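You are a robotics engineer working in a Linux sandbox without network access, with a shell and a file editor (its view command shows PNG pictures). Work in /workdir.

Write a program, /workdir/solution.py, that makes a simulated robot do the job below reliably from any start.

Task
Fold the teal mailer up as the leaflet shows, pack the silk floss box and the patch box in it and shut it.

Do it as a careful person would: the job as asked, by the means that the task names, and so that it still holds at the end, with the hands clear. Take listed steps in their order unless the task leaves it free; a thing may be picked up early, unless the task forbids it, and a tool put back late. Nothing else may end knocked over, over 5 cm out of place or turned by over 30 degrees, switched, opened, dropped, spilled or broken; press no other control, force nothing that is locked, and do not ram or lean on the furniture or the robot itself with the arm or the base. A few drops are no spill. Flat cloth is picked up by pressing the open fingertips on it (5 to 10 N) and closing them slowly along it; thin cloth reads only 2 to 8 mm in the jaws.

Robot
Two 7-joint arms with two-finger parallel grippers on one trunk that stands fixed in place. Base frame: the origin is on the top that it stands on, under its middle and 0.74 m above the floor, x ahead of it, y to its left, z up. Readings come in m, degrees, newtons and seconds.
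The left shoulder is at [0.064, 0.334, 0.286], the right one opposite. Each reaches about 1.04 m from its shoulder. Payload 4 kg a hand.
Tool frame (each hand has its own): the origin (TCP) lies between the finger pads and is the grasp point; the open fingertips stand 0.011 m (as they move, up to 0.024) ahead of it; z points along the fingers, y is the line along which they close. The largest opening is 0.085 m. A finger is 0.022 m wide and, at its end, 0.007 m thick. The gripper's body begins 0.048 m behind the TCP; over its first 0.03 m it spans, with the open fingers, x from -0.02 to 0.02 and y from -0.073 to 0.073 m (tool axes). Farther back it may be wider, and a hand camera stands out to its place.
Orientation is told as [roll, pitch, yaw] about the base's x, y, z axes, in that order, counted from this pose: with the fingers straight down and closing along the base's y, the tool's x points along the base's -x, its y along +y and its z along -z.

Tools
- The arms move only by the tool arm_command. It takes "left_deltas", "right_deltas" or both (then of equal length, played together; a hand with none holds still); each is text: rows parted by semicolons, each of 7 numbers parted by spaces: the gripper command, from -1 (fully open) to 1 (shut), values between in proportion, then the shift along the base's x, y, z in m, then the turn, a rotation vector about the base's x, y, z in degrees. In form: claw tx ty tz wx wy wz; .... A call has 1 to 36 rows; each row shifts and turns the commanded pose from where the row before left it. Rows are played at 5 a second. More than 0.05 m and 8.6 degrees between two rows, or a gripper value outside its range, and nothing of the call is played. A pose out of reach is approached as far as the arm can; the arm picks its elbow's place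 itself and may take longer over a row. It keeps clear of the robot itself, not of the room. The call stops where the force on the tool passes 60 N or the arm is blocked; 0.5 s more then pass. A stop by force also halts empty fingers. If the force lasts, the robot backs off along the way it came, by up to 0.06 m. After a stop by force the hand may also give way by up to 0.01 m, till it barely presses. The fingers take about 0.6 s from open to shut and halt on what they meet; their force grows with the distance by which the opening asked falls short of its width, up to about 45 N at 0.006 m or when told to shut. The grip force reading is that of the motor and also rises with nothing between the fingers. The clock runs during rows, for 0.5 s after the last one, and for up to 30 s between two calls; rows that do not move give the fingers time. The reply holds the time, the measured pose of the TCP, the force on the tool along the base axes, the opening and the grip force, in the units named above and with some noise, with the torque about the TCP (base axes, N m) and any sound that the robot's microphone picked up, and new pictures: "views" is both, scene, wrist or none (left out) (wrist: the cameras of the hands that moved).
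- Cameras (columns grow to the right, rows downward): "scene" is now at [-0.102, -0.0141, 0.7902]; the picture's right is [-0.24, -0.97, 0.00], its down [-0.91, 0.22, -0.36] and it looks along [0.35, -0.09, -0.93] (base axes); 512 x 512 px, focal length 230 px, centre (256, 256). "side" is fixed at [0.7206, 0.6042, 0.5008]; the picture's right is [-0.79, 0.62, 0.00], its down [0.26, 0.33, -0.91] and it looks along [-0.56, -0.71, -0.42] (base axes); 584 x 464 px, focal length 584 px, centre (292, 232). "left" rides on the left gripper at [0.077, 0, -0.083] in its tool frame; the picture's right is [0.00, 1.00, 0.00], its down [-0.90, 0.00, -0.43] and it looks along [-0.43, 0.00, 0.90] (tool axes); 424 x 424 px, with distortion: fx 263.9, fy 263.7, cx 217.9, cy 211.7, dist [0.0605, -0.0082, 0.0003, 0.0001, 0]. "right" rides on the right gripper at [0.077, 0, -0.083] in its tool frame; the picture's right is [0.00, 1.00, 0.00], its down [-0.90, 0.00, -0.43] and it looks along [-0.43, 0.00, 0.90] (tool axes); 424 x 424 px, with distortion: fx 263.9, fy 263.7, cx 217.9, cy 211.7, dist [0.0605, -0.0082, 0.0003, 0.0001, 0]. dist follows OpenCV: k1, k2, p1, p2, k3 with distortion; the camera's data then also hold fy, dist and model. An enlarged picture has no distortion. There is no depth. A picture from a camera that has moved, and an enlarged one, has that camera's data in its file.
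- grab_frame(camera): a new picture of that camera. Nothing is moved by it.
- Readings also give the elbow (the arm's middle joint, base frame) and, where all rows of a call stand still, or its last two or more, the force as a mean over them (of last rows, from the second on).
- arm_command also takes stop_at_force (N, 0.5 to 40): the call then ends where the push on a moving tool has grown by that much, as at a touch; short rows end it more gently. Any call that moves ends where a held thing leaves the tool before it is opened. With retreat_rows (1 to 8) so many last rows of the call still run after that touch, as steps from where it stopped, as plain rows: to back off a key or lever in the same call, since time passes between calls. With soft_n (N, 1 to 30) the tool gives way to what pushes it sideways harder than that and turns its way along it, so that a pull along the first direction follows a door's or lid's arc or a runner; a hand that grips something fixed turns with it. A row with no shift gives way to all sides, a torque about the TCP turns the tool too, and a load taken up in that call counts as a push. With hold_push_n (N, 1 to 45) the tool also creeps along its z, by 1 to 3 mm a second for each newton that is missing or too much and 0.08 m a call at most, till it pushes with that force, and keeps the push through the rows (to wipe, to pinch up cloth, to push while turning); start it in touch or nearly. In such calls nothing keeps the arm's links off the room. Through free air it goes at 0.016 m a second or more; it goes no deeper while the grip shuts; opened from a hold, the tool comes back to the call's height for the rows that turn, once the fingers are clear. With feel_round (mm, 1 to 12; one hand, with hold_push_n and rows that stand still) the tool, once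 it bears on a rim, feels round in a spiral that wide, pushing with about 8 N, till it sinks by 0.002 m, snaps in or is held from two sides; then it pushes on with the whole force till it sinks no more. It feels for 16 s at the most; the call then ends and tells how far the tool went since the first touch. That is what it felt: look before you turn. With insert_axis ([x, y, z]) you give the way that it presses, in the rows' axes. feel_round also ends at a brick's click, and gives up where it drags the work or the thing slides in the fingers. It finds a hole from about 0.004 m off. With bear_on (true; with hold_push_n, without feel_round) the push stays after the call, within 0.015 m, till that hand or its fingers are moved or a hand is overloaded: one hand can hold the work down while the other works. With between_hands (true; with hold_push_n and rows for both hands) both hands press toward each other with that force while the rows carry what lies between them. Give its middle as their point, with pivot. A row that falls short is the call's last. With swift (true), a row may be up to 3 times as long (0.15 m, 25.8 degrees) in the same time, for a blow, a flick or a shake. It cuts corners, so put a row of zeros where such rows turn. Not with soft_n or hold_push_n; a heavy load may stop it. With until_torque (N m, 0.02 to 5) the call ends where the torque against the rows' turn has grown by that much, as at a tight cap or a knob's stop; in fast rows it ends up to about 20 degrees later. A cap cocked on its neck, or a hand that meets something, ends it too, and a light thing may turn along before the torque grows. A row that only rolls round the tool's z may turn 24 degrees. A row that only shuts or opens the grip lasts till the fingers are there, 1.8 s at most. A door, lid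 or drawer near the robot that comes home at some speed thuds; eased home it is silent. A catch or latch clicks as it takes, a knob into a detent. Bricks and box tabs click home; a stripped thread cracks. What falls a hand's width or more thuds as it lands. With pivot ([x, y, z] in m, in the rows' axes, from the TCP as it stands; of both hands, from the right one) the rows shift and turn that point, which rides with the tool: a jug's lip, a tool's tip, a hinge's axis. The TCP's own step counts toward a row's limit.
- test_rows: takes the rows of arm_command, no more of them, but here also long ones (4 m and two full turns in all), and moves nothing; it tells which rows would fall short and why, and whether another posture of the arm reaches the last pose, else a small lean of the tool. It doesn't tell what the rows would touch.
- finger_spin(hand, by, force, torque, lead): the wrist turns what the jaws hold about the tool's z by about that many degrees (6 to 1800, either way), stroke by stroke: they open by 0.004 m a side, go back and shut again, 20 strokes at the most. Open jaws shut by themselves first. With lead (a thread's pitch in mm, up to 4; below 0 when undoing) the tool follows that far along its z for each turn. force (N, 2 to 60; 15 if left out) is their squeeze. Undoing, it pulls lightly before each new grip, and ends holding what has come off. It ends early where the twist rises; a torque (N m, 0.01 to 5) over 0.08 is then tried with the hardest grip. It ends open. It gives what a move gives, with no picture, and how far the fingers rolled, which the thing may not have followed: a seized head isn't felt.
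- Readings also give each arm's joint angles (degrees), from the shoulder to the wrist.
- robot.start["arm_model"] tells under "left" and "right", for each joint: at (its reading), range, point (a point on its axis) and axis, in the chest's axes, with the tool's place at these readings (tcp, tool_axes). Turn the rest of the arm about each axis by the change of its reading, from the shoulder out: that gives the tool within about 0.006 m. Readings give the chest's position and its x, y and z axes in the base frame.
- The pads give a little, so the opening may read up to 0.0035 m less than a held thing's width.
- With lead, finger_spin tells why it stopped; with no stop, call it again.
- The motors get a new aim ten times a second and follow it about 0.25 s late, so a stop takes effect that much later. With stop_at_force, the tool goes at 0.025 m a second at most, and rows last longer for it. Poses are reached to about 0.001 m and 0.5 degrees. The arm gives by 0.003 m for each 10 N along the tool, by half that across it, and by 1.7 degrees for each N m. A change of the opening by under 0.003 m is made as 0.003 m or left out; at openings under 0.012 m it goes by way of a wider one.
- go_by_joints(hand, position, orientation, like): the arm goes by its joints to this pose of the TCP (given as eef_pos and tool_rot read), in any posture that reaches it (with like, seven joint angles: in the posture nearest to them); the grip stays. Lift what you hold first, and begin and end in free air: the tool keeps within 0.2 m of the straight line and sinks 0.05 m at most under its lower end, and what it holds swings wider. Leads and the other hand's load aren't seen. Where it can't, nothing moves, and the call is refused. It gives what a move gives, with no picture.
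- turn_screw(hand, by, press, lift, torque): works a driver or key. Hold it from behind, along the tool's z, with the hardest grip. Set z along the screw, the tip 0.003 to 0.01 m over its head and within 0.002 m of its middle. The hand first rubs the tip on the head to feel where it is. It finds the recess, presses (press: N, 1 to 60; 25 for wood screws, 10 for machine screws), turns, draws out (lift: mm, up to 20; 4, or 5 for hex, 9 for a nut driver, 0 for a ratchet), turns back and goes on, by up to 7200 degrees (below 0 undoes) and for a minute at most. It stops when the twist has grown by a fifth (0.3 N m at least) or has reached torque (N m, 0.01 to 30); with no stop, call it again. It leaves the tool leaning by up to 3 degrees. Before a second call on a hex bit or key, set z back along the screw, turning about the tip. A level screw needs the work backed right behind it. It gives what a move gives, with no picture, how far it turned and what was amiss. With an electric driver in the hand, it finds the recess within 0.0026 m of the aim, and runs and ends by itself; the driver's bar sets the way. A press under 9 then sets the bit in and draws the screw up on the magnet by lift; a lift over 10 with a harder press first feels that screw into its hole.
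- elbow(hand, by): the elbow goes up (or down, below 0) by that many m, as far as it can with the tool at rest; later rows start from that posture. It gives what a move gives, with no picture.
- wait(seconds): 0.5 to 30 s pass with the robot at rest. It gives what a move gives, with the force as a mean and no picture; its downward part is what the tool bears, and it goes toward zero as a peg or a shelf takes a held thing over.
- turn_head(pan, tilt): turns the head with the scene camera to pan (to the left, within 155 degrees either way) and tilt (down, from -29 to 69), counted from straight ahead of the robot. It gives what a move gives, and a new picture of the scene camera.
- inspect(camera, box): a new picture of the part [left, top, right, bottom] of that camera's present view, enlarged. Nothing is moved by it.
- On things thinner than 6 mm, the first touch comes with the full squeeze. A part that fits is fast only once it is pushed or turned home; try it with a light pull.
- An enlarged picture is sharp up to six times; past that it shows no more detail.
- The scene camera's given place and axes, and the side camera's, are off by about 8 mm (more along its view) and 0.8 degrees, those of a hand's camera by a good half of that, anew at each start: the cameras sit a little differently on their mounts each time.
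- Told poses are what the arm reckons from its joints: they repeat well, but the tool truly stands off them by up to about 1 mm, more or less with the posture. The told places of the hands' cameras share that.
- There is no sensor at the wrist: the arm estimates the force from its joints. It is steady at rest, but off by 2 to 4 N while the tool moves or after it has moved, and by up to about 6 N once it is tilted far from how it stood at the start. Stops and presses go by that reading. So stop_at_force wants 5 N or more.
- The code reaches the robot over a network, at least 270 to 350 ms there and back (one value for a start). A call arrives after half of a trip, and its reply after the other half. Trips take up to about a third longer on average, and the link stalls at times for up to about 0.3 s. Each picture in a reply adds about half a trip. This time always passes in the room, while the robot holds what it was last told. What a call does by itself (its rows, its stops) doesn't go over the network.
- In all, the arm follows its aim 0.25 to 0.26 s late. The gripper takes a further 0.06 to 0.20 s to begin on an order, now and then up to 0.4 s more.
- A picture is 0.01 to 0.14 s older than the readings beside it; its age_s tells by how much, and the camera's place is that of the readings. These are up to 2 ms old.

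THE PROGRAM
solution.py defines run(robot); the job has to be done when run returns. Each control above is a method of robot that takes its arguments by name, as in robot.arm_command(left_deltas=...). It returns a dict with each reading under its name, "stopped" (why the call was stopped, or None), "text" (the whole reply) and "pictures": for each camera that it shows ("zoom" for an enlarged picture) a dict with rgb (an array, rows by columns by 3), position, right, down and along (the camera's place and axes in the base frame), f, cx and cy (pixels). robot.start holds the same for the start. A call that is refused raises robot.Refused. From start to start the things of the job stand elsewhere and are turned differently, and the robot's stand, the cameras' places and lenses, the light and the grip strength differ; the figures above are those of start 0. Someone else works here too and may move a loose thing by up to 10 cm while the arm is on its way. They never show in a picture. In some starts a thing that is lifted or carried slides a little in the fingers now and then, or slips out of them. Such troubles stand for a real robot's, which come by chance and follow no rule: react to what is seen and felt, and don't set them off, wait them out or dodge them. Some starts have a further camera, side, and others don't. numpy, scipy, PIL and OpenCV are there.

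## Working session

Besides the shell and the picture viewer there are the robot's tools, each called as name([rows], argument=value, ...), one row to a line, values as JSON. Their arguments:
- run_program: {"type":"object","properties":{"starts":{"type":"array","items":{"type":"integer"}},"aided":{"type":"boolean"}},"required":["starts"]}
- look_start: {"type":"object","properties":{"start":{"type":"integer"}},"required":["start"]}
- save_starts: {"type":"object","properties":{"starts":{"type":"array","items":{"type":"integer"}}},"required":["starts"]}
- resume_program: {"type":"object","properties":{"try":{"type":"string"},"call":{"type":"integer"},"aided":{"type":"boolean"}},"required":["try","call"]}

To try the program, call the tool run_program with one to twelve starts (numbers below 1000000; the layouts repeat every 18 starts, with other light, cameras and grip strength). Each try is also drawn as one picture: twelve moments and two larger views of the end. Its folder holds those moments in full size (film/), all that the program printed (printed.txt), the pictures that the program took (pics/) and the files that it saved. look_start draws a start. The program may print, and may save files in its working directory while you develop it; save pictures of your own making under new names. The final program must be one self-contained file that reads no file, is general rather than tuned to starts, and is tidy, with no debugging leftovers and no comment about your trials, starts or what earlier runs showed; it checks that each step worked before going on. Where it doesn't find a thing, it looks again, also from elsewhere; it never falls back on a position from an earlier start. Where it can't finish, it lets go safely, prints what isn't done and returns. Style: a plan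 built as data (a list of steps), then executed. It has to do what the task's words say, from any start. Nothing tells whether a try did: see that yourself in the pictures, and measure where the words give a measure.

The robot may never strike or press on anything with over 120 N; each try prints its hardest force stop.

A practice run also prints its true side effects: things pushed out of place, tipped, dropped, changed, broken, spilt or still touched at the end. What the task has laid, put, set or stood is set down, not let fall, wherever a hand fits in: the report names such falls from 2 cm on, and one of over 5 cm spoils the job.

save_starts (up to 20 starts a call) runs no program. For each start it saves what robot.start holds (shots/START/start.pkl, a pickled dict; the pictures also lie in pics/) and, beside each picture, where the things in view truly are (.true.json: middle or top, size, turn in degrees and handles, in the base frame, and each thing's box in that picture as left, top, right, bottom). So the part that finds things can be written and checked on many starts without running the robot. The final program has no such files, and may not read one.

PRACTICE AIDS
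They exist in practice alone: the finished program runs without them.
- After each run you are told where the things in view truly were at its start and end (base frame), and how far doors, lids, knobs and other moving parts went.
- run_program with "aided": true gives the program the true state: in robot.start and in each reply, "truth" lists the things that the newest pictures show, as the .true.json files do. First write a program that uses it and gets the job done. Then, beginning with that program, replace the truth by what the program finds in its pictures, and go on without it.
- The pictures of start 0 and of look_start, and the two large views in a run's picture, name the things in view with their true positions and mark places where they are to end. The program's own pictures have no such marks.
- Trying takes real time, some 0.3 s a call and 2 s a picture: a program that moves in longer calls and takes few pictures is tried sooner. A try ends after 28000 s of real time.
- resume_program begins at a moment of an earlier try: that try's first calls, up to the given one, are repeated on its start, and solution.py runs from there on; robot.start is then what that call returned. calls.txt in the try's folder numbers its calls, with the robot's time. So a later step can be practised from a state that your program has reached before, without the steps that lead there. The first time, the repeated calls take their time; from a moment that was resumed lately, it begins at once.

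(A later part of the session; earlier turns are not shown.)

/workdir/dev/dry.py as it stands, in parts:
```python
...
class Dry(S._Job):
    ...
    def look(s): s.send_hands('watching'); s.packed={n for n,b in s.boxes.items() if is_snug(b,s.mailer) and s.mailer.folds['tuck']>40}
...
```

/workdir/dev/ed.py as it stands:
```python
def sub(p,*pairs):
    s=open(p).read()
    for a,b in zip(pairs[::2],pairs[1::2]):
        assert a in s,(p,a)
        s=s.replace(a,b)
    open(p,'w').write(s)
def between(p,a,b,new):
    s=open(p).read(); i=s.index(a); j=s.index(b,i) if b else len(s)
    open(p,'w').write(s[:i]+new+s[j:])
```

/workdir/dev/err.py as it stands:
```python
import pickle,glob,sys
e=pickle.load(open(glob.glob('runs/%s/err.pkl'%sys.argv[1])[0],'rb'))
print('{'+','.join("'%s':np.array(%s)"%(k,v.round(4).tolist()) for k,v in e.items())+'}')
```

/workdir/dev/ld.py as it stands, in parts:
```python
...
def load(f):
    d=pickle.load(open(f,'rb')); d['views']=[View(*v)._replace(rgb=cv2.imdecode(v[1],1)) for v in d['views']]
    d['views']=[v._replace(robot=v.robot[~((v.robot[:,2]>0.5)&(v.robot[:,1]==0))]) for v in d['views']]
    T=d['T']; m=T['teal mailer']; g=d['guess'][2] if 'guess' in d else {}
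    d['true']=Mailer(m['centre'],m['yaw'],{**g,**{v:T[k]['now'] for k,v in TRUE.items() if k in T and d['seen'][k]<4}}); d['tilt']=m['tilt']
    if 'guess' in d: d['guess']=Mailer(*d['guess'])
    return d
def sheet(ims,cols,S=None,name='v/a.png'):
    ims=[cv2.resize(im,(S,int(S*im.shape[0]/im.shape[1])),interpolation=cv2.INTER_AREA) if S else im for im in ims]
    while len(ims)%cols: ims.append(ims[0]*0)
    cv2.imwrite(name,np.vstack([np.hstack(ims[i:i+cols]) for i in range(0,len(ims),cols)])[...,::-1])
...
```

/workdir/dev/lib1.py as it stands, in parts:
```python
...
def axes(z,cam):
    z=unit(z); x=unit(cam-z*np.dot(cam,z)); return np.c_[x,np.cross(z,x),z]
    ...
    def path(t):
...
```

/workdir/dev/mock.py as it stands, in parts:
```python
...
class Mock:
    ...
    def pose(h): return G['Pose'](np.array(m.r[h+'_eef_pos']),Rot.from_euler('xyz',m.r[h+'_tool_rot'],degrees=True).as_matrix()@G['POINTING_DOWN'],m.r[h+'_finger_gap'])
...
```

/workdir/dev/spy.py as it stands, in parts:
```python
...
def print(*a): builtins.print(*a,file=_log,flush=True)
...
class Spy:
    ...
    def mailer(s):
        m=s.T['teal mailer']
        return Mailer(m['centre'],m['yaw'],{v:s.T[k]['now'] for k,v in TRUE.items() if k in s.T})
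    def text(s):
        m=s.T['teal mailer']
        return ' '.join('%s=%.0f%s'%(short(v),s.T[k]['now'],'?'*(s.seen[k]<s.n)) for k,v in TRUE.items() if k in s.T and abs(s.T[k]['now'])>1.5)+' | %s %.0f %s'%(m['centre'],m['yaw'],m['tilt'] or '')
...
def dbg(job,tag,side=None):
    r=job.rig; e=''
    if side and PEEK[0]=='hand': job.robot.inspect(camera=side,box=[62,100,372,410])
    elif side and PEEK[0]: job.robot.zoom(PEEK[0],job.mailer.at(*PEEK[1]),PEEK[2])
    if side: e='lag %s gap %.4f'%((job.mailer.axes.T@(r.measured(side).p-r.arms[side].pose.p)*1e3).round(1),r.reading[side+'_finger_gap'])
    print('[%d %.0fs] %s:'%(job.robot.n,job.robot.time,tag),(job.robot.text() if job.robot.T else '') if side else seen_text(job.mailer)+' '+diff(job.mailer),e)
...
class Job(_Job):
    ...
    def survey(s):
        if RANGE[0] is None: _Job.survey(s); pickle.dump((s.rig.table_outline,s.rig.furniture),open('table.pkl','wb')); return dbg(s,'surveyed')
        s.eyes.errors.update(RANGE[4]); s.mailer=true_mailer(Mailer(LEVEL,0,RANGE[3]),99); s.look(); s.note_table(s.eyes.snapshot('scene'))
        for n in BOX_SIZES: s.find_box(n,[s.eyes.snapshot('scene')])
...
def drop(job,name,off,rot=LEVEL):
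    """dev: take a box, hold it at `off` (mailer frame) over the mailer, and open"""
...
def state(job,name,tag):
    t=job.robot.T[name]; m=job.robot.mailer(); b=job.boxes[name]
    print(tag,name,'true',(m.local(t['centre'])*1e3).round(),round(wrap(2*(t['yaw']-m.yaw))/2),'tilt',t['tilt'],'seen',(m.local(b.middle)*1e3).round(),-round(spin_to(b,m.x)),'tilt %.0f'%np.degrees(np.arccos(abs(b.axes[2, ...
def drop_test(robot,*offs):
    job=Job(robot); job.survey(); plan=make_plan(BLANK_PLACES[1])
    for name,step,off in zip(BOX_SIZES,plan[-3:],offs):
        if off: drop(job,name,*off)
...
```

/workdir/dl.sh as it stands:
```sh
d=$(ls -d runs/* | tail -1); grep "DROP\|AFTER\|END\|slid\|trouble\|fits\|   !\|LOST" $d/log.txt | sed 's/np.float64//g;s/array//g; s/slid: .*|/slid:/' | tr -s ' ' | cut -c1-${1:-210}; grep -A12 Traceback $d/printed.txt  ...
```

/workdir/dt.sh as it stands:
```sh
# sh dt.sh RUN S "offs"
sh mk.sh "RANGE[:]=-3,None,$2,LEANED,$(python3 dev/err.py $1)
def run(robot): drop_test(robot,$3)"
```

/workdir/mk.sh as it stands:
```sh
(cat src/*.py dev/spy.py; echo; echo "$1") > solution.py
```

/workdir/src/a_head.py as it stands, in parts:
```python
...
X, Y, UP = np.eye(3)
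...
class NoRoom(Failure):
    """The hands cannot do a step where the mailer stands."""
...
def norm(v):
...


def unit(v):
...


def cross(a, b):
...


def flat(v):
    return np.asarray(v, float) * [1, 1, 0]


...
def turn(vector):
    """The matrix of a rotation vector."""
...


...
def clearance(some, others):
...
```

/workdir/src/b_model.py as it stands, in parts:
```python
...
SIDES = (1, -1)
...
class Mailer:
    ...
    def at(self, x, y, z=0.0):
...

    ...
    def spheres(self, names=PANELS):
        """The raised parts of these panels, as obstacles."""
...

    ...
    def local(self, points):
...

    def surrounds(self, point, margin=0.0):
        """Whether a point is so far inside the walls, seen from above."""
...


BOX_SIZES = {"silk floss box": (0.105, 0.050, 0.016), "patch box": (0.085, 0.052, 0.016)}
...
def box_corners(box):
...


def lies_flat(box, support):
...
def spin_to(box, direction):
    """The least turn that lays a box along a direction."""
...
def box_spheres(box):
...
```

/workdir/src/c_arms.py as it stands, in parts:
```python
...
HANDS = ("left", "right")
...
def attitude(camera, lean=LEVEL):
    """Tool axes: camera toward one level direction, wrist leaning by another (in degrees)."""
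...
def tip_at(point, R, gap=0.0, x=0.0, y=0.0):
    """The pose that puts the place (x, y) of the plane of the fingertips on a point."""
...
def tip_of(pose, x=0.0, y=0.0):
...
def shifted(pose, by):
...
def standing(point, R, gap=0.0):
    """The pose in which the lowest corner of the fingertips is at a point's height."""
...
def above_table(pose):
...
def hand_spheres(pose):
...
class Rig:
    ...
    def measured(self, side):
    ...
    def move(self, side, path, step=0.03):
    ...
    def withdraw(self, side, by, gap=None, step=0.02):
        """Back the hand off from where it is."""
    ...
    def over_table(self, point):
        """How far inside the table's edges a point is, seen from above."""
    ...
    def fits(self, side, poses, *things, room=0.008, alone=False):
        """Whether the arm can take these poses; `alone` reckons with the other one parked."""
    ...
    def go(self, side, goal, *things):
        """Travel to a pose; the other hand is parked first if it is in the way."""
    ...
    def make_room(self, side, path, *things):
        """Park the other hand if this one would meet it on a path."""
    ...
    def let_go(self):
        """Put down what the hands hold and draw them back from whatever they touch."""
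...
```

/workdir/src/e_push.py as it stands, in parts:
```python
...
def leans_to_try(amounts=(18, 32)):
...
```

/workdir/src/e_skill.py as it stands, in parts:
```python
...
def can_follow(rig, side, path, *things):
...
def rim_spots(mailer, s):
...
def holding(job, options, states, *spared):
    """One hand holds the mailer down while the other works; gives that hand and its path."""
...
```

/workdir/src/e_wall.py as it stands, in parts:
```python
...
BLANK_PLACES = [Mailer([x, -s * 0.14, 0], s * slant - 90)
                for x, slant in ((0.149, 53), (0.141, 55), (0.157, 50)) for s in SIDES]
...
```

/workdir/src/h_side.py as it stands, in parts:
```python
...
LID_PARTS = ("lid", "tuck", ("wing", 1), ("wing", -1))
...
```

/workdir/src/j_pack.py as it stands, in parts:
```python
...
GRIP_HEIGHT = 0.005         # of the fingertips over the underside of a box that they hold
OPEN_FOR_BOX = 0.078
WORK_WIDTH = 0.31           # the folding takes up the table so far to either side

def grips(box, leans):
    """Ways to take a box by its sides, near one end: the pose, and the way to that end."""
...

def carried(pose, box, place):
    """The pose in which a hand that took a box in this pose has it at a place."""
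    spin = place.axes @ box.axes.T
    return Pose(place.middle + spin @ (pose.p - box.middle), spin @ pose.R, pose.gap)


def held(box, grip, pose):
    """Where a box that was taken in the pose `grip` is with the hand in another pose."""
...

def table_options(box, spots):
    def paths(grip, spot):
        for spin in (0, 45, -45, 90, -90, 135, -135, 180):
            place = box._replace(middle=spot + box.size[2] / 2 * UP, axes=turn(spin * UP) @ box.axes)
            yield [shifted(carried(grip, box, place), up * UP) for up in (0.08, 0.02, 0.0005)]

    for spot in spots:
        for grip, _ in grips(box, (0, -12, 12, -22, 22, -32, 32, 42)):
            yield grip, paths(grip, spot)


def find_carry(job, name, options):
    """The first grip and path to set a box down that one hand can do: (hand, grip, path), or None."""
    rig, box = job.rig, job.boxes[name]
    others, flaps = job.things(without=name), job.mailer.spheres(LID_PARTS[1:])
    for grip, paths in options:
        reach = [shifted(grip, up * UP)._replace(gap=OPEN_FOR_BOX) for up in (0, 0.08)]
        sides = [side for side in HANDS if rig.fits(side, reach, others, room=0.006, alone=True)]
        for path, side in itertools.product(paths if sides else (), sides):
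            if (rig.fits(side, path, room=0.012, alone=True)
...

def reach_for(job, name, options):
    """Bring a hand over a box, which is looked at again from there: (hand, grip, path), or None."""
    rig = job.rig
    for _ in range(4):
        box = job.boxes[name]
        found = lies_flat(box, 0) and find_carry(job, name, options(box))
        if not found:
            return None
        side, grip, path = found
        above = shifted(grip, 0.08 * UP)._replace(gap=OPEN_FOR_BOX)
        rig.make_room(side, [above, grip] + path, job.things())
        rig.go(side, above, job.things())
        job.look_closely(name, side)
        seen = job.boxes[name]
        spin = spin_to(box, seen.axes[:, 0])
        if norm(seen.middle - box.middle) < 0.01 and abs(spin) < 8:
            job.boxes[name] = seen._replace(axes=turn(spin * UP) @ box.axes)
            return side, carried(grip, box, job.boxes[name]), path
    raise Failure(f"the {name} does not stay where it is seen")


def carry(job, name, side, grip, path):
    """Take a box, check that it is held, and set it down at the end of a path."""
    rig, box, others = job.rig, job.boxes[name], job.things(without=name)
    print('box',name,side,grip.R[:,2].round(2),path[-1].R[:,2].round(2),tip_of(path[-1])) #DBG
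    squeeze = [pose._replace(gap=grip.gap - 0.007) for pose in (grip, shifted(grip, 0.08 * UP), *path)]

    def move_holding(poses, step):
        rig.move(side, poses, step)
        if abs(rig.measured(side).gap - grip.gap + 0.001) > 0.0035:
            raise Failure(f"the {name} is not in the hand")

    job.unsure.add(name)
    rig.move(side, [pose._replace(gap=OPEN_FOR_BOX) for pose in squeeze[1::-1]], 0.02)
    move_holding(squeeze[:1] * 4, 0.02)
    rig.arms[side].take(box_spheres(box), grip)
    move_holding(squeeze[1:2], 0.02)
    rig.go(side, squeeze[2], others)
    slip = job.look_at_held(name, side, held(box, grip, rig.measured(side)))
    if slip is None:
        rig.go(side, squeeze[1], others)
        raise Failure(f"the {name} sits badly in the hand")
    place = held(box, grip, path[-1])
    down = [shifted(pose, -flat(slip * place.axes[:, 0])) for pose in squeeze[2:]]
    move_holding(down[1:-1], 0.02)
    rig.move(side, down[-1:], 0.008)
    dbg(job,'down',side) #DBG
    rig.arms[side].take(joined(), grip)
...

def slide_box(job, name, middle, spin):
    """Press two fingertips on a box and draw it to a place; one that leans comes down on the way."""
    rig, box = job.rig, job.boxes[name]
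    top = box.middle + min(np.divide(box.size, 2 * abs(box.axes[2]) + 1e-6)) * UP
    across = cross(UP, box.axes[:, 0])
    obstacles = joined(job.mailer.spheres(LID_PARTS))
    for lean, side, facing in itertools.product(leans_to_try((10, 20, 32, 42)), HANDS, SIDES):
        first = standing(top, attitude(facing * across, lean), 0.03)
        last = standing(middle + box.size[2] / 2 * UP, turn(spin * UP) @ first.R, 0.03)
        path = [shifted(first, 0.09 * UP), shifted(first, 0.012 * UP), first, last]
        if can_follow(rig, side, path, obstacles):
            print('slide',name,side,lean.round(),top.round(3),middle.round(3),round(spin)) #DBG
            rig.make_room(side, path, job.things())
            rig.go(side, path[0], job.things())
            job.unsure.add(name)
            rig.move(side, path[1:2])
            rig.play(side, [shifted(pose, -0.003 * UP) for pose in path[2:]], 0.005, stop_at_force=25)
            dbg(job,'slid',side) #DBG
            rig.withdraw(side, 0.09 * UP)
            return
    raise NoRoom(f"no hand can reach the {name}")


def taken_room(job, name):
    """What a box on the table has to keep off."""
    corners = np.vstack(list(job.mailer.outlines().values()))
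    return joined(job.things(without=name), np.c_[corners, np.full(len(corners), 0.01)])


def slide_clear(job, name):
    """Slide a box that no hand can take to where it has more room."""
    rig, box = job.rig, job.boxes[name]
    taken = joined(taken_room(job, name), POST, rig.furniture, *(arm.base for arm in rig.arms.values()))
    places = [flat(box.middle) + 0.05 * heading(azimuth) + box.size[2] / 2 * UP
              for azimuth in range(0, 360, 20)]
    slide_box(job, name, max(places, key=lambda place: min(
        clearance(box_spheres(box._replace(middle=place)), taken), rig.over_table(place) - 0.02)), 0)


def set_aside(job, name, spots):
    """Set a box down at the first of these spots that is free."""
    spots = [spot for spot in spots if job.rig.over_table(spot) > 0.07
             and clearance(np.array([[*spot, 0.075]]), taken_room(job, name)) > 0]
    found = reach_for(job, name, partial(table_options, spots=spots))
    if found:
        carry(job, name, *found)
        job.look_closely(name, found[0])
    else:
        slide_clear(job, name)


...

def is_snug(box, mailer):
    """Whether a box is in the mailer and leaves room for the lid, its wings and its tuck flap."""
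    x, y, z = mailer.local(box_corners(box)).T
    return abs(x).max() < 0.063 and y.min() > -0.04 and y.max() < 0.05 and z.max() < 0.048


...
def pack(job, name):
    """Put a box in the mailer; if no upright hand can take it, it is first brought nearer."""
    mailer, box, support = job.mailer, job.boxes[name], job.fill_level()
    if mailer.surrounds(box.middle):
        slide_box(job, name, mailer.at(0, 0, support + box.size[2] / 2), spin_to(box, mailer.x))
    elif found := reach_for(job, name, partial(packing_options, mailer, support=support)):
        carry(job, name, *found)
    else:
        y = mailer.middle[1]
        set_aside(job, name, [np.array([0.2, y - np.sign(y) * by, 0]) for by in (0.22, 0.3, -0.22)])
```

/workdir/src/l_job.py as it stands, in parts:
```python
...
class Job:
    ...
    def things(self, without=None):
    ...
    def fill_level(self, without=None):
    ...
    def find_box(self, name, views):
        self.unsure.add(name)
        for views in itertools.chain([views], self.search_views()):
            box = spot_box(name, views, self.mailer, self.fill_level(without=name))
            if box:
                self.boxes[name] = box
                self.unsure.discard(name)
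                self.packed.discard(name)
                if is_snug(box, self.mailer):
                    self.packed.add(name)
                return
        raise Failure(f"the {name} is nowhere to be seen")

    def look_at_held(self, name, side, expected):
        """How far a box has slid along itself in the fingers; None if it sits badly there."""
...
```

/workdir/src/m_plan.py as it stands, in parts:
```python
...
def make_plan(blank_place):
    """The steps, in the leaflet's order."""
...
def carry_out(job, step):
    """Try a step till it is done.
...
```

```bash
cd /workdir && sh dl.sh
```

```text
 fits patch box []
 fits silk floss box [(([0.182, 0.086, 0.008]), (1.0), (0.65)), (([0.194, 0.088, 0.011]), (1.0), (0.64)), (([0.193, 0.087, 0.011]), (1.0), (0.65)), (([0.204, 0.088, 0.059]), (0.51), (0.95)), (([0.203, 0.088, 0.
DROP silk floss box true [30. 9. 55.] 26 tilt 104 seen [28. 8. 59.] 30 tilt 59 False
slide silk floss box left [ 7. -7. 0.] [0.204 0.088 0.074] [0.196 0.057 0.011] -31
[29 1393s] slid: [0.197, 0.06, 0.002] 62 lag [0. 0. 0.] gap 0.0304
 fits silk floss box [(([0.18 , 0.09 , 0.008]), (1.0), (0.64)), (([0.192, 0.095, 0.011]), (1.0), (0.64)), (([0.191, 0.093, 0.011]), (1.0), (0.65)), (([0.201, 0.095, 0.057]), (0.48), (0.96)), (([0.201, 0.094, 0.
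AFTER silk floss box true [30. 11. 55.] 27 tilt 107 seen [28. 10. 57.] 30 tilt 62 False
slide silk floss box left [ 7. -7. 0.] [0.201 0.095 0.074] [0.195 0.063 0.011] -30
[40 1424s] slid: [0.195, 0.067, 0.002] 63 lag [0. 0. 0.] gap 0.0301
 fits silk floss box [(([0.184, 0.099, 0.008]), (1.0), (0.64)), (([0.184, 0.099, 0.011]), (1.0), (0.67)), (([0.184, 0.1 , 0.011]), (1.0), (0.66)), (([0.186, 0.097, 0.05 ]), (0.82), (0.96))]
AFTER silk floss box true [23. 21. 48.] 30 tilt 137 seen [23. 21. 50.] 32 tilt 35 False
slide silk floss box left [ 23. -23. 0.] [0.186 0.097 0.059] [0.192 0.057 0.011] -35
[63 1477s] slid: [0.187, 0.064, 0.001] 57 lag [-0.7 -0.8 2.2] gap 0.0301
 fits silk floss box [(([0.191, 0.094, 0.008]), (1.0), (0.69)), (([0.193, 0.094, 0.011]), (1.0), (0.72)), (([0.198, 0.086, 0.043]), (0.85), (0.96))]
AFTER silk floss box true [27. 4. 39.] 29 tilt 146 seen [25. 3. 43.] 30 tilt 31 False
slide silk floss box left [ 7. -7. 0.] [0.198 0.086 0.053] [0.194 0.057 0.011] -27
[86 1523s] slid: [0.195, 0.059, 0.002] 60 lag [0. 0. 0.] gap 0.0301
 fits silk floss box [(([0.198, 0.084, 0.011]), (1.0), (0.74)), (([0.197, 0.085, 0.011]), (1.0), (0.74)), (([0.204, 0.081, 0.043]), (0.92), (0.96))]
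AFTER silk floss box true [25. 3. 39.] 25 tilt 150 seen [23. 3. 43.] 24 tilt 23 False
slide silk floss box left [0. 0. 0.] [0.204 0.081 0.051] [0.194 0.057 0.011] -25
[97 1549s] slid: [0.195, 0.059, 0.001] 60 lag [-1.5 -0.6 8.3] gap 0.0337
 fits silk floss box [(([0.198, 0.086, 0.011]), (1.0), (0.75)), (([0.199, 0.086, 0.011]), (1.0), (0.74)), (([0.205, 0.082, 0.043]), (0.92), (0.96))]
AFTER silk floss box true [24. 3. 39.] 25 tilt 150 seen [23. 3. 43.] 24 tilt 22 False
slide silk floss box left [0. 0. 0.] [0.205 0.082 0.051] [0.195 0.059 0.011] -24
[108 1576s] slid: [0.197, 0.063, 0.001] 60 lag [0. 0. 0.] gap 0.0317
 fits silk floss box [(([0.2 , 0.089, 0.011]), (1.0), (0.75)), (([0.199, 0.089, 0.011]), (1.0), (0.75)), (([0.206, 0.084, 0.042]), (0.92), (0.96))]
AFTER silk floss box true [24. 3. 39.] 25 tilt 151 seen [22. 3. 42.] 24 tilt 22 False
                    ~~~~~~~~~^^^^^^^^^^^^^^^^^^^^^^^^^^^^^^^^^^^^^^^^^^^^^^^^^^^^^^
  File "solution.py", line 2400, in drop_test
    carry_out(job,step._replace(action=act))
    ~~~~~~~~~^^^^^^^^^^^^^^^^^^^^^^^^^^^^^^^
  File "solution.py", line 2263, in carry_out
    raise Failure(f"it did not work in {step.tries} tries")
```

```bash
cd /workdir && for d in runs/08[3-8]*; do grep -B3 -A3 "not in the hand\|left the tool\|sits badly" $d/log.txt | grep -A4 "^box " | grep -v '^--' | sed 's/np.float64//g;s/array//g' | tr -s ' '| cut -c1-190 | sed "s|^|${d#runs/} |" ; done | grep "trouble\|!" | head -30
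```

```text
085_start19  ! 482 ['stopped in row 5 (right hand): the held thing left the tool; the commanded pose is now the measured one']
085_start19 trouble with the step 'pack the silk floss box': the right hand was stopped: stopped in row 5 (right hand): the held thing left the tool; the commanded pose is now the measured one
085_start2 trouble with the step 'pack the patch box': the patch box sits badly in the hand
085_start2 trouble with the step 'pack the patch box': the patch box sits badly in the hand
085_start2 trouble with the step 'pack the patch box': the patch box sits badly in the hand
085_start2 trouble with the step 'pack the patch box': the patch box sits badly in the hand
085_start2 trouble with the step 'pack the patch box': the patch box sits badly in the hand
087_start8  ! 583 ['heard: thud', 'stopped in row 29 (left hand): the held thing left the tool; the commanded pose is now the measured one']
087_start8 trouble with the step 'pack the patch box': the left hand was stopped: stopped in row 29 (left hand): the held thing left the tool; the commanded pose is now the measured one
088_start31  ! 37 ['stopped in row 16 (right hand): the held thing left the tool; the commanded pose is now the measured one']
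088_start31 trouble with the step 'clear the silk floss box out of the way': the right hand was stopped: stopped in row 16 (right hand): the held thing left the tool; the commanded pose is now the measu
088_start34 trouble with the step 'pack the patch box': the patch box is not in the hand
088_start35  ! 530 ['stopped in row 11 (right hand): the held thing left the tool; the commanded pose is now the measured one']
088_start35 trouble with the step 'pack the patch box': the right hand was stopped: stopped in row 11 (right hand): the held thing left the tool; the commanded pose is now the measured one
088_start35  ! 547 ['heard: thud', 'stopped in row 8 (left hand): the held thing left the tool; the commanded pose is now the measured one']
088_start35 trouble with the step 'pack the patch box': the left hand was stopped: stopped in row 8 (left hand): the held thing left the tool; the commanded pose is now the measured one
```

```bash
cd /workdir && ls runs/091_start22/ | head -60 | tr '\n' ' '; python3 - <<'E'
import sys; sys.path.insert(0,'dev')
from ld import *
fs=sorted(glob.glob('runs/091_start22/d*track.pkl'))
ims=[]
for f in (fs[1],fs[-1]):
    d=load(f); ims+=[(255*(v.rgb/255.)**0.75).astype(np.uint8) for v in d['views']]
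sheet(ims,3,400)
E
```

```text
calls.txt d000_track.pkl d001_box.pkl d002_box.pkl d003_box.pkl d004_box.pkl d005_track.pkl d006_box.pkl d007_track.pkl d008_box.pkl d009_track.pkl d010_track.pkl d011_box.pkl d012_track.pkl d013_track.pkl d014_track.pkl d015_box.pkl d016_track.pkl d017_track.pkl d018_track.pkl d019_box.pkl d020_track.pkl d021_track.pkl d022_box.pkl d023_track.pkl d024_track.pkl d025_box.pkl d026_track.pkl film film.png log.txt pics printed.txt solution.py 
```

View /workdir/v/a.png

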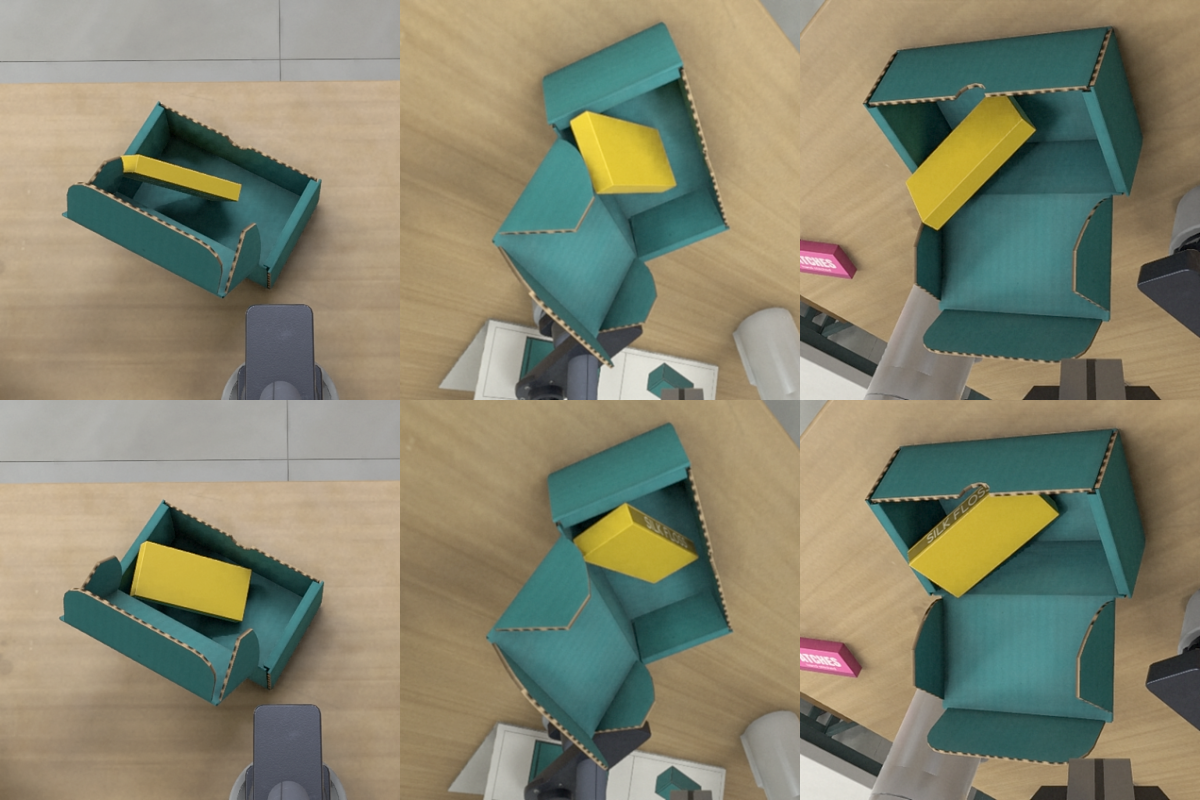

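```bash
cd /workdir && python3 - <<'E'
import sys; sys.path.insert(0,'dev')
from ed import *
P='src/j_pack.py'
sub(P,'''OPEN_FOR_BOX = 0.078
''','',
'''def carried(pose, box, place):''','''def tumbled_grips(box):
    """Ways to take a box that leans, across its width or its thickness, from fairly straight above."""
    half = np.array(box.size) / 2
    for axis, facing, slant, along in itertools.product(
            (1, 2), SIDES, (0, 15, -15, 30, -30), np.linspace(-1, 1, 5) * (half[0] - 0.014)):
        closing = facing * box.axes[:, axis]
        pointing = turn(slant * closing) @ unit(closing[2] * closing - UP)
        entry, way_out = np.sort((np.outer(SIDES, half) - along * X) / (pointing @ box.axes + 1e-9), 0)
        depth = min(entry.max() + 0.025, way_out.min() - 0.002)
        if pointing[2] < -0.7:
            yield tip_at(box.middle + along * box.axes[:, 0] + depth * pointing,
                         np.c_[cross(closing, pointing), closing, pointing], box.size[axis])


def lifted(pose, by):
    """The pose so much higher, reached along the faces that the fingers hold."""
    return shifted(pose, by * unit(UP - pose.R[2, 1] * pose.R[:, 1]))


def approach(box, grip):
    """The open hand above a box and astride it; one that leans leaves the fingers less room."""
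    opened = grip._replace(gap=grip.gap + (0.027 if lies_flat(box, 0) else 0.016))
    return [lifted(opened, 0.08), opened]


def carried(pose, box, place):''',
'''def table_options(box, spots):
    def paths(grip, spot):
        for spin in (0, 45, -45, 90, -90, 135, -135, 180):
            place = box._replace(middle=spot + box.size[2] / 2 * UP, axes=turn(spin * UP) @ box.axes)
            yield [shifted(carried(grip, box, place), up * UP) for up in (0.08, 0.02, 0.0005)]

    for spot in spots:
        for grip, _ in grips(box, (0, -12, 12, -22, 22, -32, 32, 42)):
            yield grip, paths(grip, spot)


def find_carry(job, name, options):
    """The first grip and path to set a box down that one hand can do: (hand, grip, path), or None."""
    rig, box = job.rig, job.boxes[name]
    others, flaps = job.things(without=name), job.mailer.spheres(LID_PARTS[1:])
    for grip, paths in options:
        reach = [shifted(grip, up * UP)._replace(gap=OPEN_FOR_BOX) for up in (0, 0.08)]
        sides = [side for side in HANDS if rig.fits(side, reach, others, room=0.006, alone=True)]
''','''def table_paths(box, grip, spot):
    """Ways to lay a held box on a spot, as flat as the hand can lean."""
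    wrist, face = -grip.R[:, 2], box.axes[:, 2]
    face = face * (1 if face @ wrist > 0 else -1)
    upward = turn(unit(cross(face, wrist)) * max(0, angle_between(face, wrist) - 42)) @ face
    level = turn(unit(cross(upward, UP)) * angle_between(upward, UP)) @ box.axes
    for spin in (0, 45, -45, 90, -90, 135, -135, 180):
        place = box._replace(middle=spot, axes=turn(spin * UP) @ level)
        down = shifted(carried(grip, box, place), (0.0005 - box_corners(place)[:, 2].min()) * UP)
        yield [lifted(above_table(down), up) for up in (0.08, 0.02, 0)]


def table_options(box, spots):
    for spot in spots:
        for grip, _ in grips(box, (0, -12, 12, -22, 22, -32, 32, 42)):
            yield grip, table_paths(box, grip, spot)


def find_carry(job, name, options, room=0.006):
    """The first grip and path to set a box down that one hand can do: (hand, grip, path), or None."""
    rig, box = job.rig, job.boxes[name]
    others, flaps = job.things(without=name), job.mailer.spheres(LID_PARTS[1:])
    for grip, paths in options:
        sides = [side for side in HANDS
                 if rig.fits(side, approach(box, grip), others, room=room, alone=True)]
''',
'''def reach_for(job, name, options):
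    """Bring a hand over a box, which is looked at again from there: (hand, grip, path), or None."""
    rig = job.rig
    for _ in range(4):
''','''def go_over(job, name, side, grip, path):
    reach = approach(job.boxes[name], grip)
    job.rig.make_room(side, reach + path, job.things())
    job.rig.go(side, reach[0], job.things())


def reach_for(job, name, options):
    """Bring a hand over a box, which is looked at again from there: (hand, grip, path), or None."""
    for _ in range(4):
''',
'''        above = shifted(grip, 0.08 * UP)._replace(gap=OPEN_FOR_BOX)
        rig.make_room(side, [above, grip] + path, job.things())
        rig.go(side, above, job.things())
''','''        go_over(job, name, *found)
''',
'''def carry(job, name, side, grip, path):''','''def reach_for_tumbled(job, name, spots):
    """Bring a hand over a box that leans, for the grip that leaves the fingers most room."""
    box, others = job.boxes[name], job.things(without=name)

    def merit(grip):
        room = clearance(hand_spheres(approach(box, grip)[1]), others)
        return min(room, tip_of(grip)[2] - 0.012, 0.006) - 0.015 * grip.R[2, 2]

    found = find_carry(job, name, ((grip, table_paths(box, grip, spot))
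                                   for grip in sorted(tumbled_grips(box), key=merit, reverse=True)
                                   for spot in spots), room=-0.008)
    if found:
        print('tumbled',round(merit(found[1]),4),found[1].gap,job.mailer.local(tip_of(found[1])).round(3)) #DBG
        go_over(job, name, *found)
    return found


def carry(job, name, side, grip, path):''',
'''(grip, shifted(grip, 0.08 * UP), *path)]''','''(grip, lifted(grip, 0.08), *path)]''',
'''    rig.move(side, [pose._replace(gap=OPEN_FOR_BOX) for pose in squeeze[1::-1]], 0.02)
''','''    rig.move(side, approach(box, grip), 0.02)
''',
'''    slip = job.look_at_held(name, side, held(box, grip, rig.measured(side)))
''','''    slip = job.look_at_held(name, side, held(box, grip, rig.measured(side))) if lies_flat(box, 0) else 0
''',
'''    """Press two fingertips on a box and draw it to a place; one that leans comes down on the way."""
''','''    """Press two fingertips on a box and draw it to a place."""
''',
'''    found = reach_for(job, name, partial(table_options, spots=spots))
    if found:
''','''    found = (reach_for(job, name, partial(table_options, spots=spots))
             if lies_flat(job.boxes[name], 0) else reach_for_tumbled(job, name, spots))
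    if found:
''',
'''def is_snug(box, mailer):''','''def is_snug(box, mailer, support):''',
'''    return abs(x).max() < 0.063 and y.min() > -0.04 and y.max() < 0.05 and z.max() < 0.048
''','''    return abs(x).max() < 0.063 and y.min() > -0.04 and y.max() < 0.05 and z.max() < support + 0.028
''',
'''    if mailer.surrounds(box.middle):
''','''    if mailer.surrounds(box.middle) and box_corners(box)[:, 2].max() < support + 0.028:
''')
sub('src/l_job.py','''is_snug(box, self.mailer)''','''is_snug(box, self.mailer, self.fill_level())''')
sub('src/a_head.py','''def flat(v):''','''def angle_between(a, b):
    return np.degrees(np.arctan2(norm(cross(a, b)), a @ b))


def flat(v):''')
sub('dev/spy.py','OPEN_FOR_BOX','0.078')
E
sh dt.sh 088_start22 -1 "((0.0,-0.03,0.19),),((0.02,-0.035,0.17),15*UP)"; python3 -c "import solution"
```

```text
(no output)
```

resume_program(try="runs/088_start22", call=546, aided=true)

```text
start 22: the program crashed; ended at 1574 s after 125 calls; force stops 0; side effects: gift floss was dropped, not set down; picture: runs/092_start22/film.png
truly, at the start (base frame, m): teal mailer middle [0.166, -0.089, 0.002], turned 97.0 degrees; silk floss box middle [0.177, -0.412, 0.008], turned -105.0 degrees; teal mailer inside top [0.162, -0.09, 0.003], turned 97.0 degrees; patch box middle [0.168, 0.343, 0.008], turned -126.0 degrees; teal mailer front wall middle [0.241, -0.08, 0.002], turned to 0.0 degrees (shut 90.0, open 0.0); teal mailer right front ear middle [0.227, 0.02, 0.002], turned to -0.0 degrees (shut 90.0, open 0.0); teal mailer left front ear middle [0.253, -0.179, 0.002], turned to -0.0 degrees (shut 90.0, open 0.0); teal mailer right outer wall middle [0.152, 0.022, 0.002], turned to -0.0 degrees (shut 90.0, open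 0.0); teal mailer right wall top middle [0.148, 0.054, 0.002], turned to -0.0 degrees (shut 90.0, open 0.0); teal mailer right inner wall middle [0.144, 0.084, 0.002], turned to -0.0 degrees (shut 90.0, open 0.0); teal mailer left outer wall middle [0.18, -0.2, 0.002], turned to -0.0 degrees (shut 90.0, open 0.0); teal mailer left wall top middle [0.184, -0.232, 0.002], turned to -0.0 degrees (shut 90.0, open 0.0); teal mailer back wall middle [0.091, -0.099, 0.002], turned to -0.0 degrees (shut 90.0, open 0.0); teal mailer right back ear middle [0.08, 0.001, 0.002], turned to 0.0 degrees (shut 90.0, open 0.0); teal mailer left inner wall middle [0.188, -0.263, 0.002], turned to -0.0 degrees (shut 90.0, open 0.0); teal mailer left back ear middle [0.105, -0.198, 0.002], turned to 0.0 degrees (shut 90.0, open 0.0)
truly, at the end (base frame, m): teal mailer middle [0.196, 0.058, 0.002], turned 60.0 degrees; silk floss box middle [0.187, 0.079, 0.011], turned -119.0 degrees; teal mailer inside top [0.193, 0.06, 0.003], turned 60.0 degrees; patch box middle [0.18, 0.478, 0.008], turned -127.0 degrees; teal mailer right lid wing middle [0.18, 0.146, 0.107], turned to 100.9 degrees (shut 90.0, open 0.0); teal mailer tuck flap middle [0.116, 0.104, 0.155], turned to 59.2 degrees (shut 90.0, open 0.0); teal mailer right wall top middle [0.236, 0.127, 0.058], turned to 94.3 degrees (shut 90.0, open 0.0); teal mailer lid middle [0.132, 0.095, 0.095], turned to -37.6 degrees (shut 90.0, open 0.0); teal mailer right outer wall middle [0.238, 0.13, 0.03], turned to 89.5 degrees (shut 90.0, open 0.0); teal mailer right inner wall middle [0.234, 0.124, 0.03], turned to 84.9 degrees (shut 90.0, open 0.0); teal mailer left lid wing middle [0.112, 0.028, 0.107], turned to 101.0 degrees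 (shut 90.0, open 0.0); teal mailer back wall middle [0.155, 0.081, 0.03], turned to 90.6 degrees (shut 90.0, open 0.0); teal mailer front wall middle [0.237, 0.034, 0.03], turned to 89.9 degrees (shut 90.0, open 0.0); teal mailer left wall top middle [0.156, -0.012, 0.058], turned to 94.5 degrees (shut 90.0, open 0.0); teal mailer left front ear middle [0.18, -0.025, 0.029], turned to 89.4 degrees (shut 90.0, open 0.0); teal mailer left outer wall middle [0.155, -0.015, 0.03], turned to 89.5 degrees (shut 90.0, open 0.0)
truly, parts that move: teal mailer front wall turns from 90 (shut) to 0 (open) degrees: 0 at the start, 0 to 89.9 on the way, 89.9 at the end; teal mailer right front ear turns from 90 (shut) to 0 (open) degrees: -0 at the start, -0 to -0 on the way, -0 at the end; teal mailer left front ear turns from 90 (shut) to 0 (open) degrees: -0 at the start, -0 to 89.4 on the way, 89.4 at the end; teal mailer right outer wall turns from 90 (shut) to 0 (open) degrees: -0 at the start, -0 to 89.5 on the way, 89.5 at the end; teal mailer right wall top turns from 90 (shut) to 0 (open) degrees: -0 at the start, -0 to 94.7 on the way, 94.3 at the end; teal mailer right inner wall turns from 90 (shut) to 0 (open) degrees: -0 at the start, -0 to 84.9 on the way, 84.9 at the end; teal mailer left outer wall turns from 90 (shut) to 0 (open) degrees: -0 at the start, -0 to 89.5 on the way, 89.5 at the end; teal mailer left wall top turns from 90 (shut) to 0 (open) degrees: -0 at the start, -0 to 94.7 on the way, 94.5 at the end
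Traceback (most recent call last):
  File "solution.py", line 2460, in run
    def run(robot): drop_test(robot,((0.0,-0.03,0.19),),((0.02,-0.035,0.17),15*UP))
                    ~~~~~~~~~^^^^^^^^^^^^^^^^^^^^^^^^^^^^^^^^^^^^^^^^^^^^^^^^^^^^^^
  File "solution.py", line 2456, in drop_test
    carry_out(job,step._replace(action=act))
    ~~~~~~~~~^^^^^^^^^^^^^^^^^^^^^^^^^^^^^^^
  File "solution.py", line 2319, in carry_out
    raise Failure(f"it did not work in {step.tries} tries")
<run_path>.Failure: it did not work in 6 tries
```

```bash
cd /workdir && sed -i 's/DROP\\|/DROP\\|tumbled\\|/' dl.sh; sh dl.sh
```

```text
 fits patch box []
DROP silk floss box true [13. 20. 11.] 0 tilt 180 seen [13. 20. 11.] 0 tilt 0 False
slide silk floss box left [10. 0. 0.] [0.185 0.079 0.019] [0.195 0.056 0.011] 0
[29 1391s] slid: [0.206, 0.037, 0.001] 60 lag [ 1.2 -0. 2.3] gap 0.0304
AFTER silk floss box true [13. 20. 11.] 0 tilt 180 seen [13. 21. 11.] -1 tilt 0 False
slide silk floss box left [0. 0. 0.] [0.194 0.059 0.019] [0.193 0.058 0.011] 1
[51 1432s] slid: [0.194, 0.059, 0.001] 60 lag [ 0.2 -0.9 2.5] gap 0.0304
AFTER silk floss box true [13. 18. 11.] 0 tilt 180 seen [13. 18. 11.] 1 tilt 0 False
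slide silk floss box left [10. 0. 0.] [0.185 0.08 0.019] [0.193 0.058 0.011] -1
[62 1456s] slid: [0.201, 0.039, 0.001] 59 lag [0.5 1.2 2.3] gap 0.0304
AFTER silk floss box true [13. 18. 11.] 0 tilt 180 seen [14. 18. 11.] -1 tilt 0 False
slide silk floss box left [0. 0. 0.] [0.193 0.06 0.019] [0.191 0.058 0.011] 2
[84 1497s] slid: [0.193, 0.059, 0.001] 60 lag [ 1.3 -0.5 2.6] gap 0.0304
AFTER silk floss box true [13. 18. 11.] 0 tilt 180 seen [14. 18. 11.] 0 tilt 0 False
slide silk floss box left [10. 0. 0.] [0.183 0.08 0.019] [0.191 0.058 0.011] -1
[95 1520s] slid: [0.199, 0.038, 0.001] 59 lag [1.5 1.1 2. ] gap 0.0304
AFTER silk floss box true [13. 18. 11.] 0 tilt 180 seen [13. 18. 11.] 0 tilt 0 False
slide silk floss box left [0. 0. 0.] [0.19 0.059 0.019] [0.193 0.057 0.011] 1
[117 1562s] slid: [0.196, 0.058, 0.001] 60 lag [-0.8 1.2 2.5] gap 0.0301
AFTER silk floss box true [14. 18. 11.] 1 tilt 180 seen [13. 18. 11.] 1 tilt 0 False
                    ~~~~~~~~~^^^^^^^^^^^^^^^^^^^^^^^^^^^^^^^^^^^^^^^^^^^^^^^^^^^^^^
  File "solution.py", line 2456, in drop_test
    carry_out(job,step._replace(action=act))
    ~~~~~~~~~^^^^^^^^^^^^^^^^^^^^^^^^^^^^^^^
  File "solution.py", line 2319, in carry_out
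    raise Failure(f"it did not work in {step.tries} tries")
```

```bash
cd /workdir && python3 - <<'E'
import sys; sys.path.insert(0,'dev')
from ed import *
P='src/j_pack.py'
between(P,'def slide_box(','def taken_room(','''def sliding_paths(box, middle, spin):
    """Ways to press two fingertips on a box and draw it to a place."""
    top = box.middle + min(np.divide(box.size, 2 * abs(box.axes[2]) + 1e-6)) * UP
    for lean, facing in itertools.product(leans_to_try((10, 20, 32, 42)), SIDES):
        first = standing(top, attitude(facing * cross(UP, box.axes[:, 0]), lean), 0.03)
        last = standing(middle + box.size[2] / 2 * UP, turn(spin * UP) @ first.R, 0.03)
        yield [shifted(first, up * UP) for up in (0.09, 0.012, -0.003)] + [shifted(last, -0.003 * UP)]


def slide(job, name, side, path):
    job.unsure.add(name)
    job.rig.move(side, path[:1])
    job.rig.move(side, path[1:], 0.005)
    dbg(job,'slid',side) #DBG
    job.rig.withdraw(side, 0.09 * UP)


def centre_box(job, name):
    """Slide a box that lies in the mailer to its middle."""
    mailer, box = job.mailer, job.boxes[name]
    paths = sliding_paths(box, mailer.at(0, 0, box.middle[2]), spin_to(box, mailer.x))
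    options = ((path, rim_spots(mailer, s)) for path in paths for s in SIDES)
    with holding(job, options, [mailer], mailer.spheres(LID_PARTS)) as (side, path):
        slide(job, name, side, path)


''')
sub(P,'''    slide_box(job, name, max(places, key=lambda place: min(
        clearance(box_spheres(box._replace(middle=place)), taken), rig.over_table(place) - 0.02)), 0)
''','''    place = max(places, key=lambda place: min(
        clearance(box_spheres(box._replace(middle=place)), taken), rig.over_table(place) - 0.02))
    for path, side in itertools.product(sliding_paths(box, place, 0), HANDS):
        if can_follow(rig, side, path, job.mailer.spheres(LID_PARTS)):
            rig.make_room(side, path, job.things())
            rig.go(side, path[0], job.things())
            return slide(job, name, side, path[1:])
    raise NoRoom(f"no hand can reach the {name}")
''',
'''        slide_box(job, name, mailer.at(0, 0, support + box.size[2] / 2), spin_to(box, mailer.x))
''','''        centre_box(job, name)
''')
E
sh dt.sh 088_start22 -1 "((0.0,-0.03,0.19),),((0.02,-0.035,0.17),15*UP)"; python3 -c "import solution"
```

```text
(no output)
```

resume_program(try="runs/088_start22", call=546, aided=true)

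```text
start 22: the program ran to its end; ended at 1502 s after 79 calls; force stops 0; side effects: gift patches was dropped, not set down; gift floss was dropped, not set down; picture: runs/093_start22/film.png
truly, at the start (base frame, m): teal mailer middle [0.166, -0.089, 0.002], turned 97.0 degrees; silk floss box middle [0.177, -0.412, 0.008], turned -105.0 degrees; teal mailer inside top [0.162, -0.09, 0.003], turned 97.0 degrees; patch box middle [0.168, 0.343, 0.008], turned -126.0 degrees; teal mailer front wall middle [0.241, -0.08, 0.002], turned to 0.0 degrees (shut 90.0, open 0.0); teal mailer right front ear middle [0.227, 0.02, 0.002], turned to -0.0 degrees (shut 90.0, open 0.0); teal mailer left front ear middle [0.253, -0.179, 0.002], turned to -0.0 degrees (shut 90.0, open 0.0); teal mailer right outer wall middle [0.152, 0.022, 0.002], turned to -0.0 degrees (shut 90.0, open 0.0); teal mailer right wall top middle [0.148, 0.054, 0.002], turned to -0.0 degrees (shut 90.0, open 0.0); teal mailer right inner wall middle [0.144, 0.084, 0.002], turned to -0.0 degrees (shut 90.0, open 0.0); teal mailer left outer wall middle [0.18, -0.2, 0.002], turned to -0.0 degrees (shut 90.0, open 0.0); teal mailer left wall top middle [0.184, -0.232, 0.002], turned to -0.0 degrees (shut 90.0, open 0.0); teal mailer back wall middle [0.091, -0.099, 0.002], turned to -0.0 degrees (shut 90.0, open 0.0); teal mailer right back ear middle [0.08, 0.001, 0.002], turned to 0.0 degrees (shut 90.0, open 0.0); teal mailer left inner wall middle [0.188, -0.263, 0.002], turned to -0.0 degrees (shut 90.0, open 0.0); teal mailer left back ear middle [0.105, -0.198, 0.002], turned to 0.0 degrees (shut 90.0, open 0.0)
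truly, at the end (base frame, m): teal mailer middle [0.197, 0.057, 0.002], turned 62.0 degrees; silk floss box middle [0.198, 0.056, 0.011], turned -109.0 degrees; teal mailer inside top [0.193, 0.059, 0.003], turned 62.0 degrees; patch box middle [0.192, 0.07, 0.027], turned 75.0 degrees; teal mailer right wall top middle [0.234, 0.128, 0.058], turned to 94.5 degrees (shut 90.0, open 0.0); teal mailer right lid wing middle [0.227, 0.118, 0.036], turned to 100.9 degrees (shut 90.0, open 0.0); teal mailer right outer wall middle [0.236, 0.131, 0.03], turned to 89.5 degrees (shut 90.0, open 0.0); teal mailer right inner wall middle [0.233, 0.124, 0.03], turned to 84.7 degrees (shut 90.0, open 0.0); teal mailer lid middle [0.197, 0.057, 0.056], turned to 91.5 degrees (shut 90.0, open 0.0); teal mailer back wall middle [0.156, 0.078, 0.03], turned to 91.3 degrees (shut 90.0, open 0.0); teal mailer front wall middle [0.239, 0.034, 0.03], turned to 89.1 degrees (shut 90.0, open 0.0); teal mailer tuck flap middle [0.237, 0.036, 0.029], turned to 88.0 degrees (shut 90.0, open 0.0); teal mailer left wall top middle [0.16, -0.014, 0.058], turned to 94.4 degrees (shut 90.0, open 0.0); teal mailer left front ear middle [0.184, -0.027, 0.029], turned to 89.4 degrees (shut 90.0, open 0.0); teal mailer left outer wall middle [0.158, -0.017, 0.03], turned to 89.5 degrees (shut 90.0, open 0.0); teal mailer left lid wing middle [0.164, -0.003, 0.036], turned to 101.0 degrees (shut 90.0, open 0.0)
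truly, parts that move: teal mailer front wall turns from 90 (shut) to 0 (open) degrees: 0 at the start, 0 to 89.9 on the way, 89.1 at the end; teal mailer right front ear turns from 90 (shut) to 0 (open) degrees: -0 at the start, -0 to 89.4 on the way, 89.4 at the end; teal mailer left front ear turns from 90 (shut) to 0 (open) degrees: -0 at the start, -0 to 89.4 on the way, 89.4 at the end; teal mailer right outer wall turns from 90 (shut) to 0 (open) degrees: -0 at the start, -0 to 90.4 on the way, 89.5 at the end; teal mailer right wall top turns from 90 (shut) to 0 (open) degrees: -0 at the start, -0 to 94.7 on the way, 94.5 at the end; teal mailer right inner wall turns from 90 (shut) to 0 (open) degrees: -0 at the start, -0 to 84.7 on the way, 84.7 at the end; teal mailer left outer wall turns from 90 (shut) to 0 (open) degrees: -0 at the start, -0 to 89.5 on the way, 89.5 at the end; teal mailer left wall top turns from 90 (shut) to 0 (open) degrees: -0 at the start, -0 to 94.7 on the way, 94.4 at the end
```

```bash
cd /workdir && sh dl.sh
```

```text
 fits patch box []
DROP silk floss box true [ 5. 9. 11.] 10 tilt 180 seen [ 6. 9. 11.] 10 tilt 0 False
[34 1393s] slid: [0.196, 0.058, 0.001] 61 lag [ 1.7 -0.6 2.4] gap 0.0301
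AFTER silk floss box true [ 1. -2. 11.] 9 tilt 180 seen [ 1. -1. 11.] 9 tilt 0 True
 ! 56 ['heard: thud']
DROP patch box true [10. 10. 27.] 13 tilt 180 seen [11. 11. 27.] 14 tilt 0 True
END front=89 back=91 lid=92 tuck=88 fe+=89? o+=90 t+=94 i+=85 w+=101 fe-=89 be-=89? o-=90 t-=94 i-=85? w-=101 | [0.197, 0.057, 0.002] 62 
```

```bash
cd /workdir && python3 - <<'E'
import sys; sys.path.insert(0,'dev')
from ed import *
between('dev/spy.py','def drop_test(',None,'''def drop_test(robot,*offs):
    job=Job(robot); job.survey(); plan=make_plan(BLANK_PLACES[1]); offs=list(offs)
    for name,step in zip(BOX_SIZES,plan[-3:]):
        def act(job,f=step.action):
            f(job); job.look(); state(job,name,'AFTER')
        while offs and name not in job.packed:
            try: drop(job,name,*offs.pop(0))
            except Failure as e: print('trouble in drop',e); job.rig.let_go(); job.look()
            carry_out(job,step._replace(action=act,is_done=lambda job:name in job.packed or lies_flat(job.boxes[name],0) and not job.mailer.surrounds(job.boxes[name].middle,-0.08)))
        carry_out(job,step._replace(action=act))
    carry_out(job,plan[-1]); print('END',job.robot.text())
''')
E
sh dt.sh 088_start22 -1 "((0.055,-0.01,0.085),),((0.0,-0.065,0.09),),((0,-0.025,0.085),70*UP),((-0.04,-0.02,0.1),-35*UP),((0.1,-0.01,0.085),),((0,-0.04,0.09),)"; python3 -c "import solution"
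```

```text
(no output)
```

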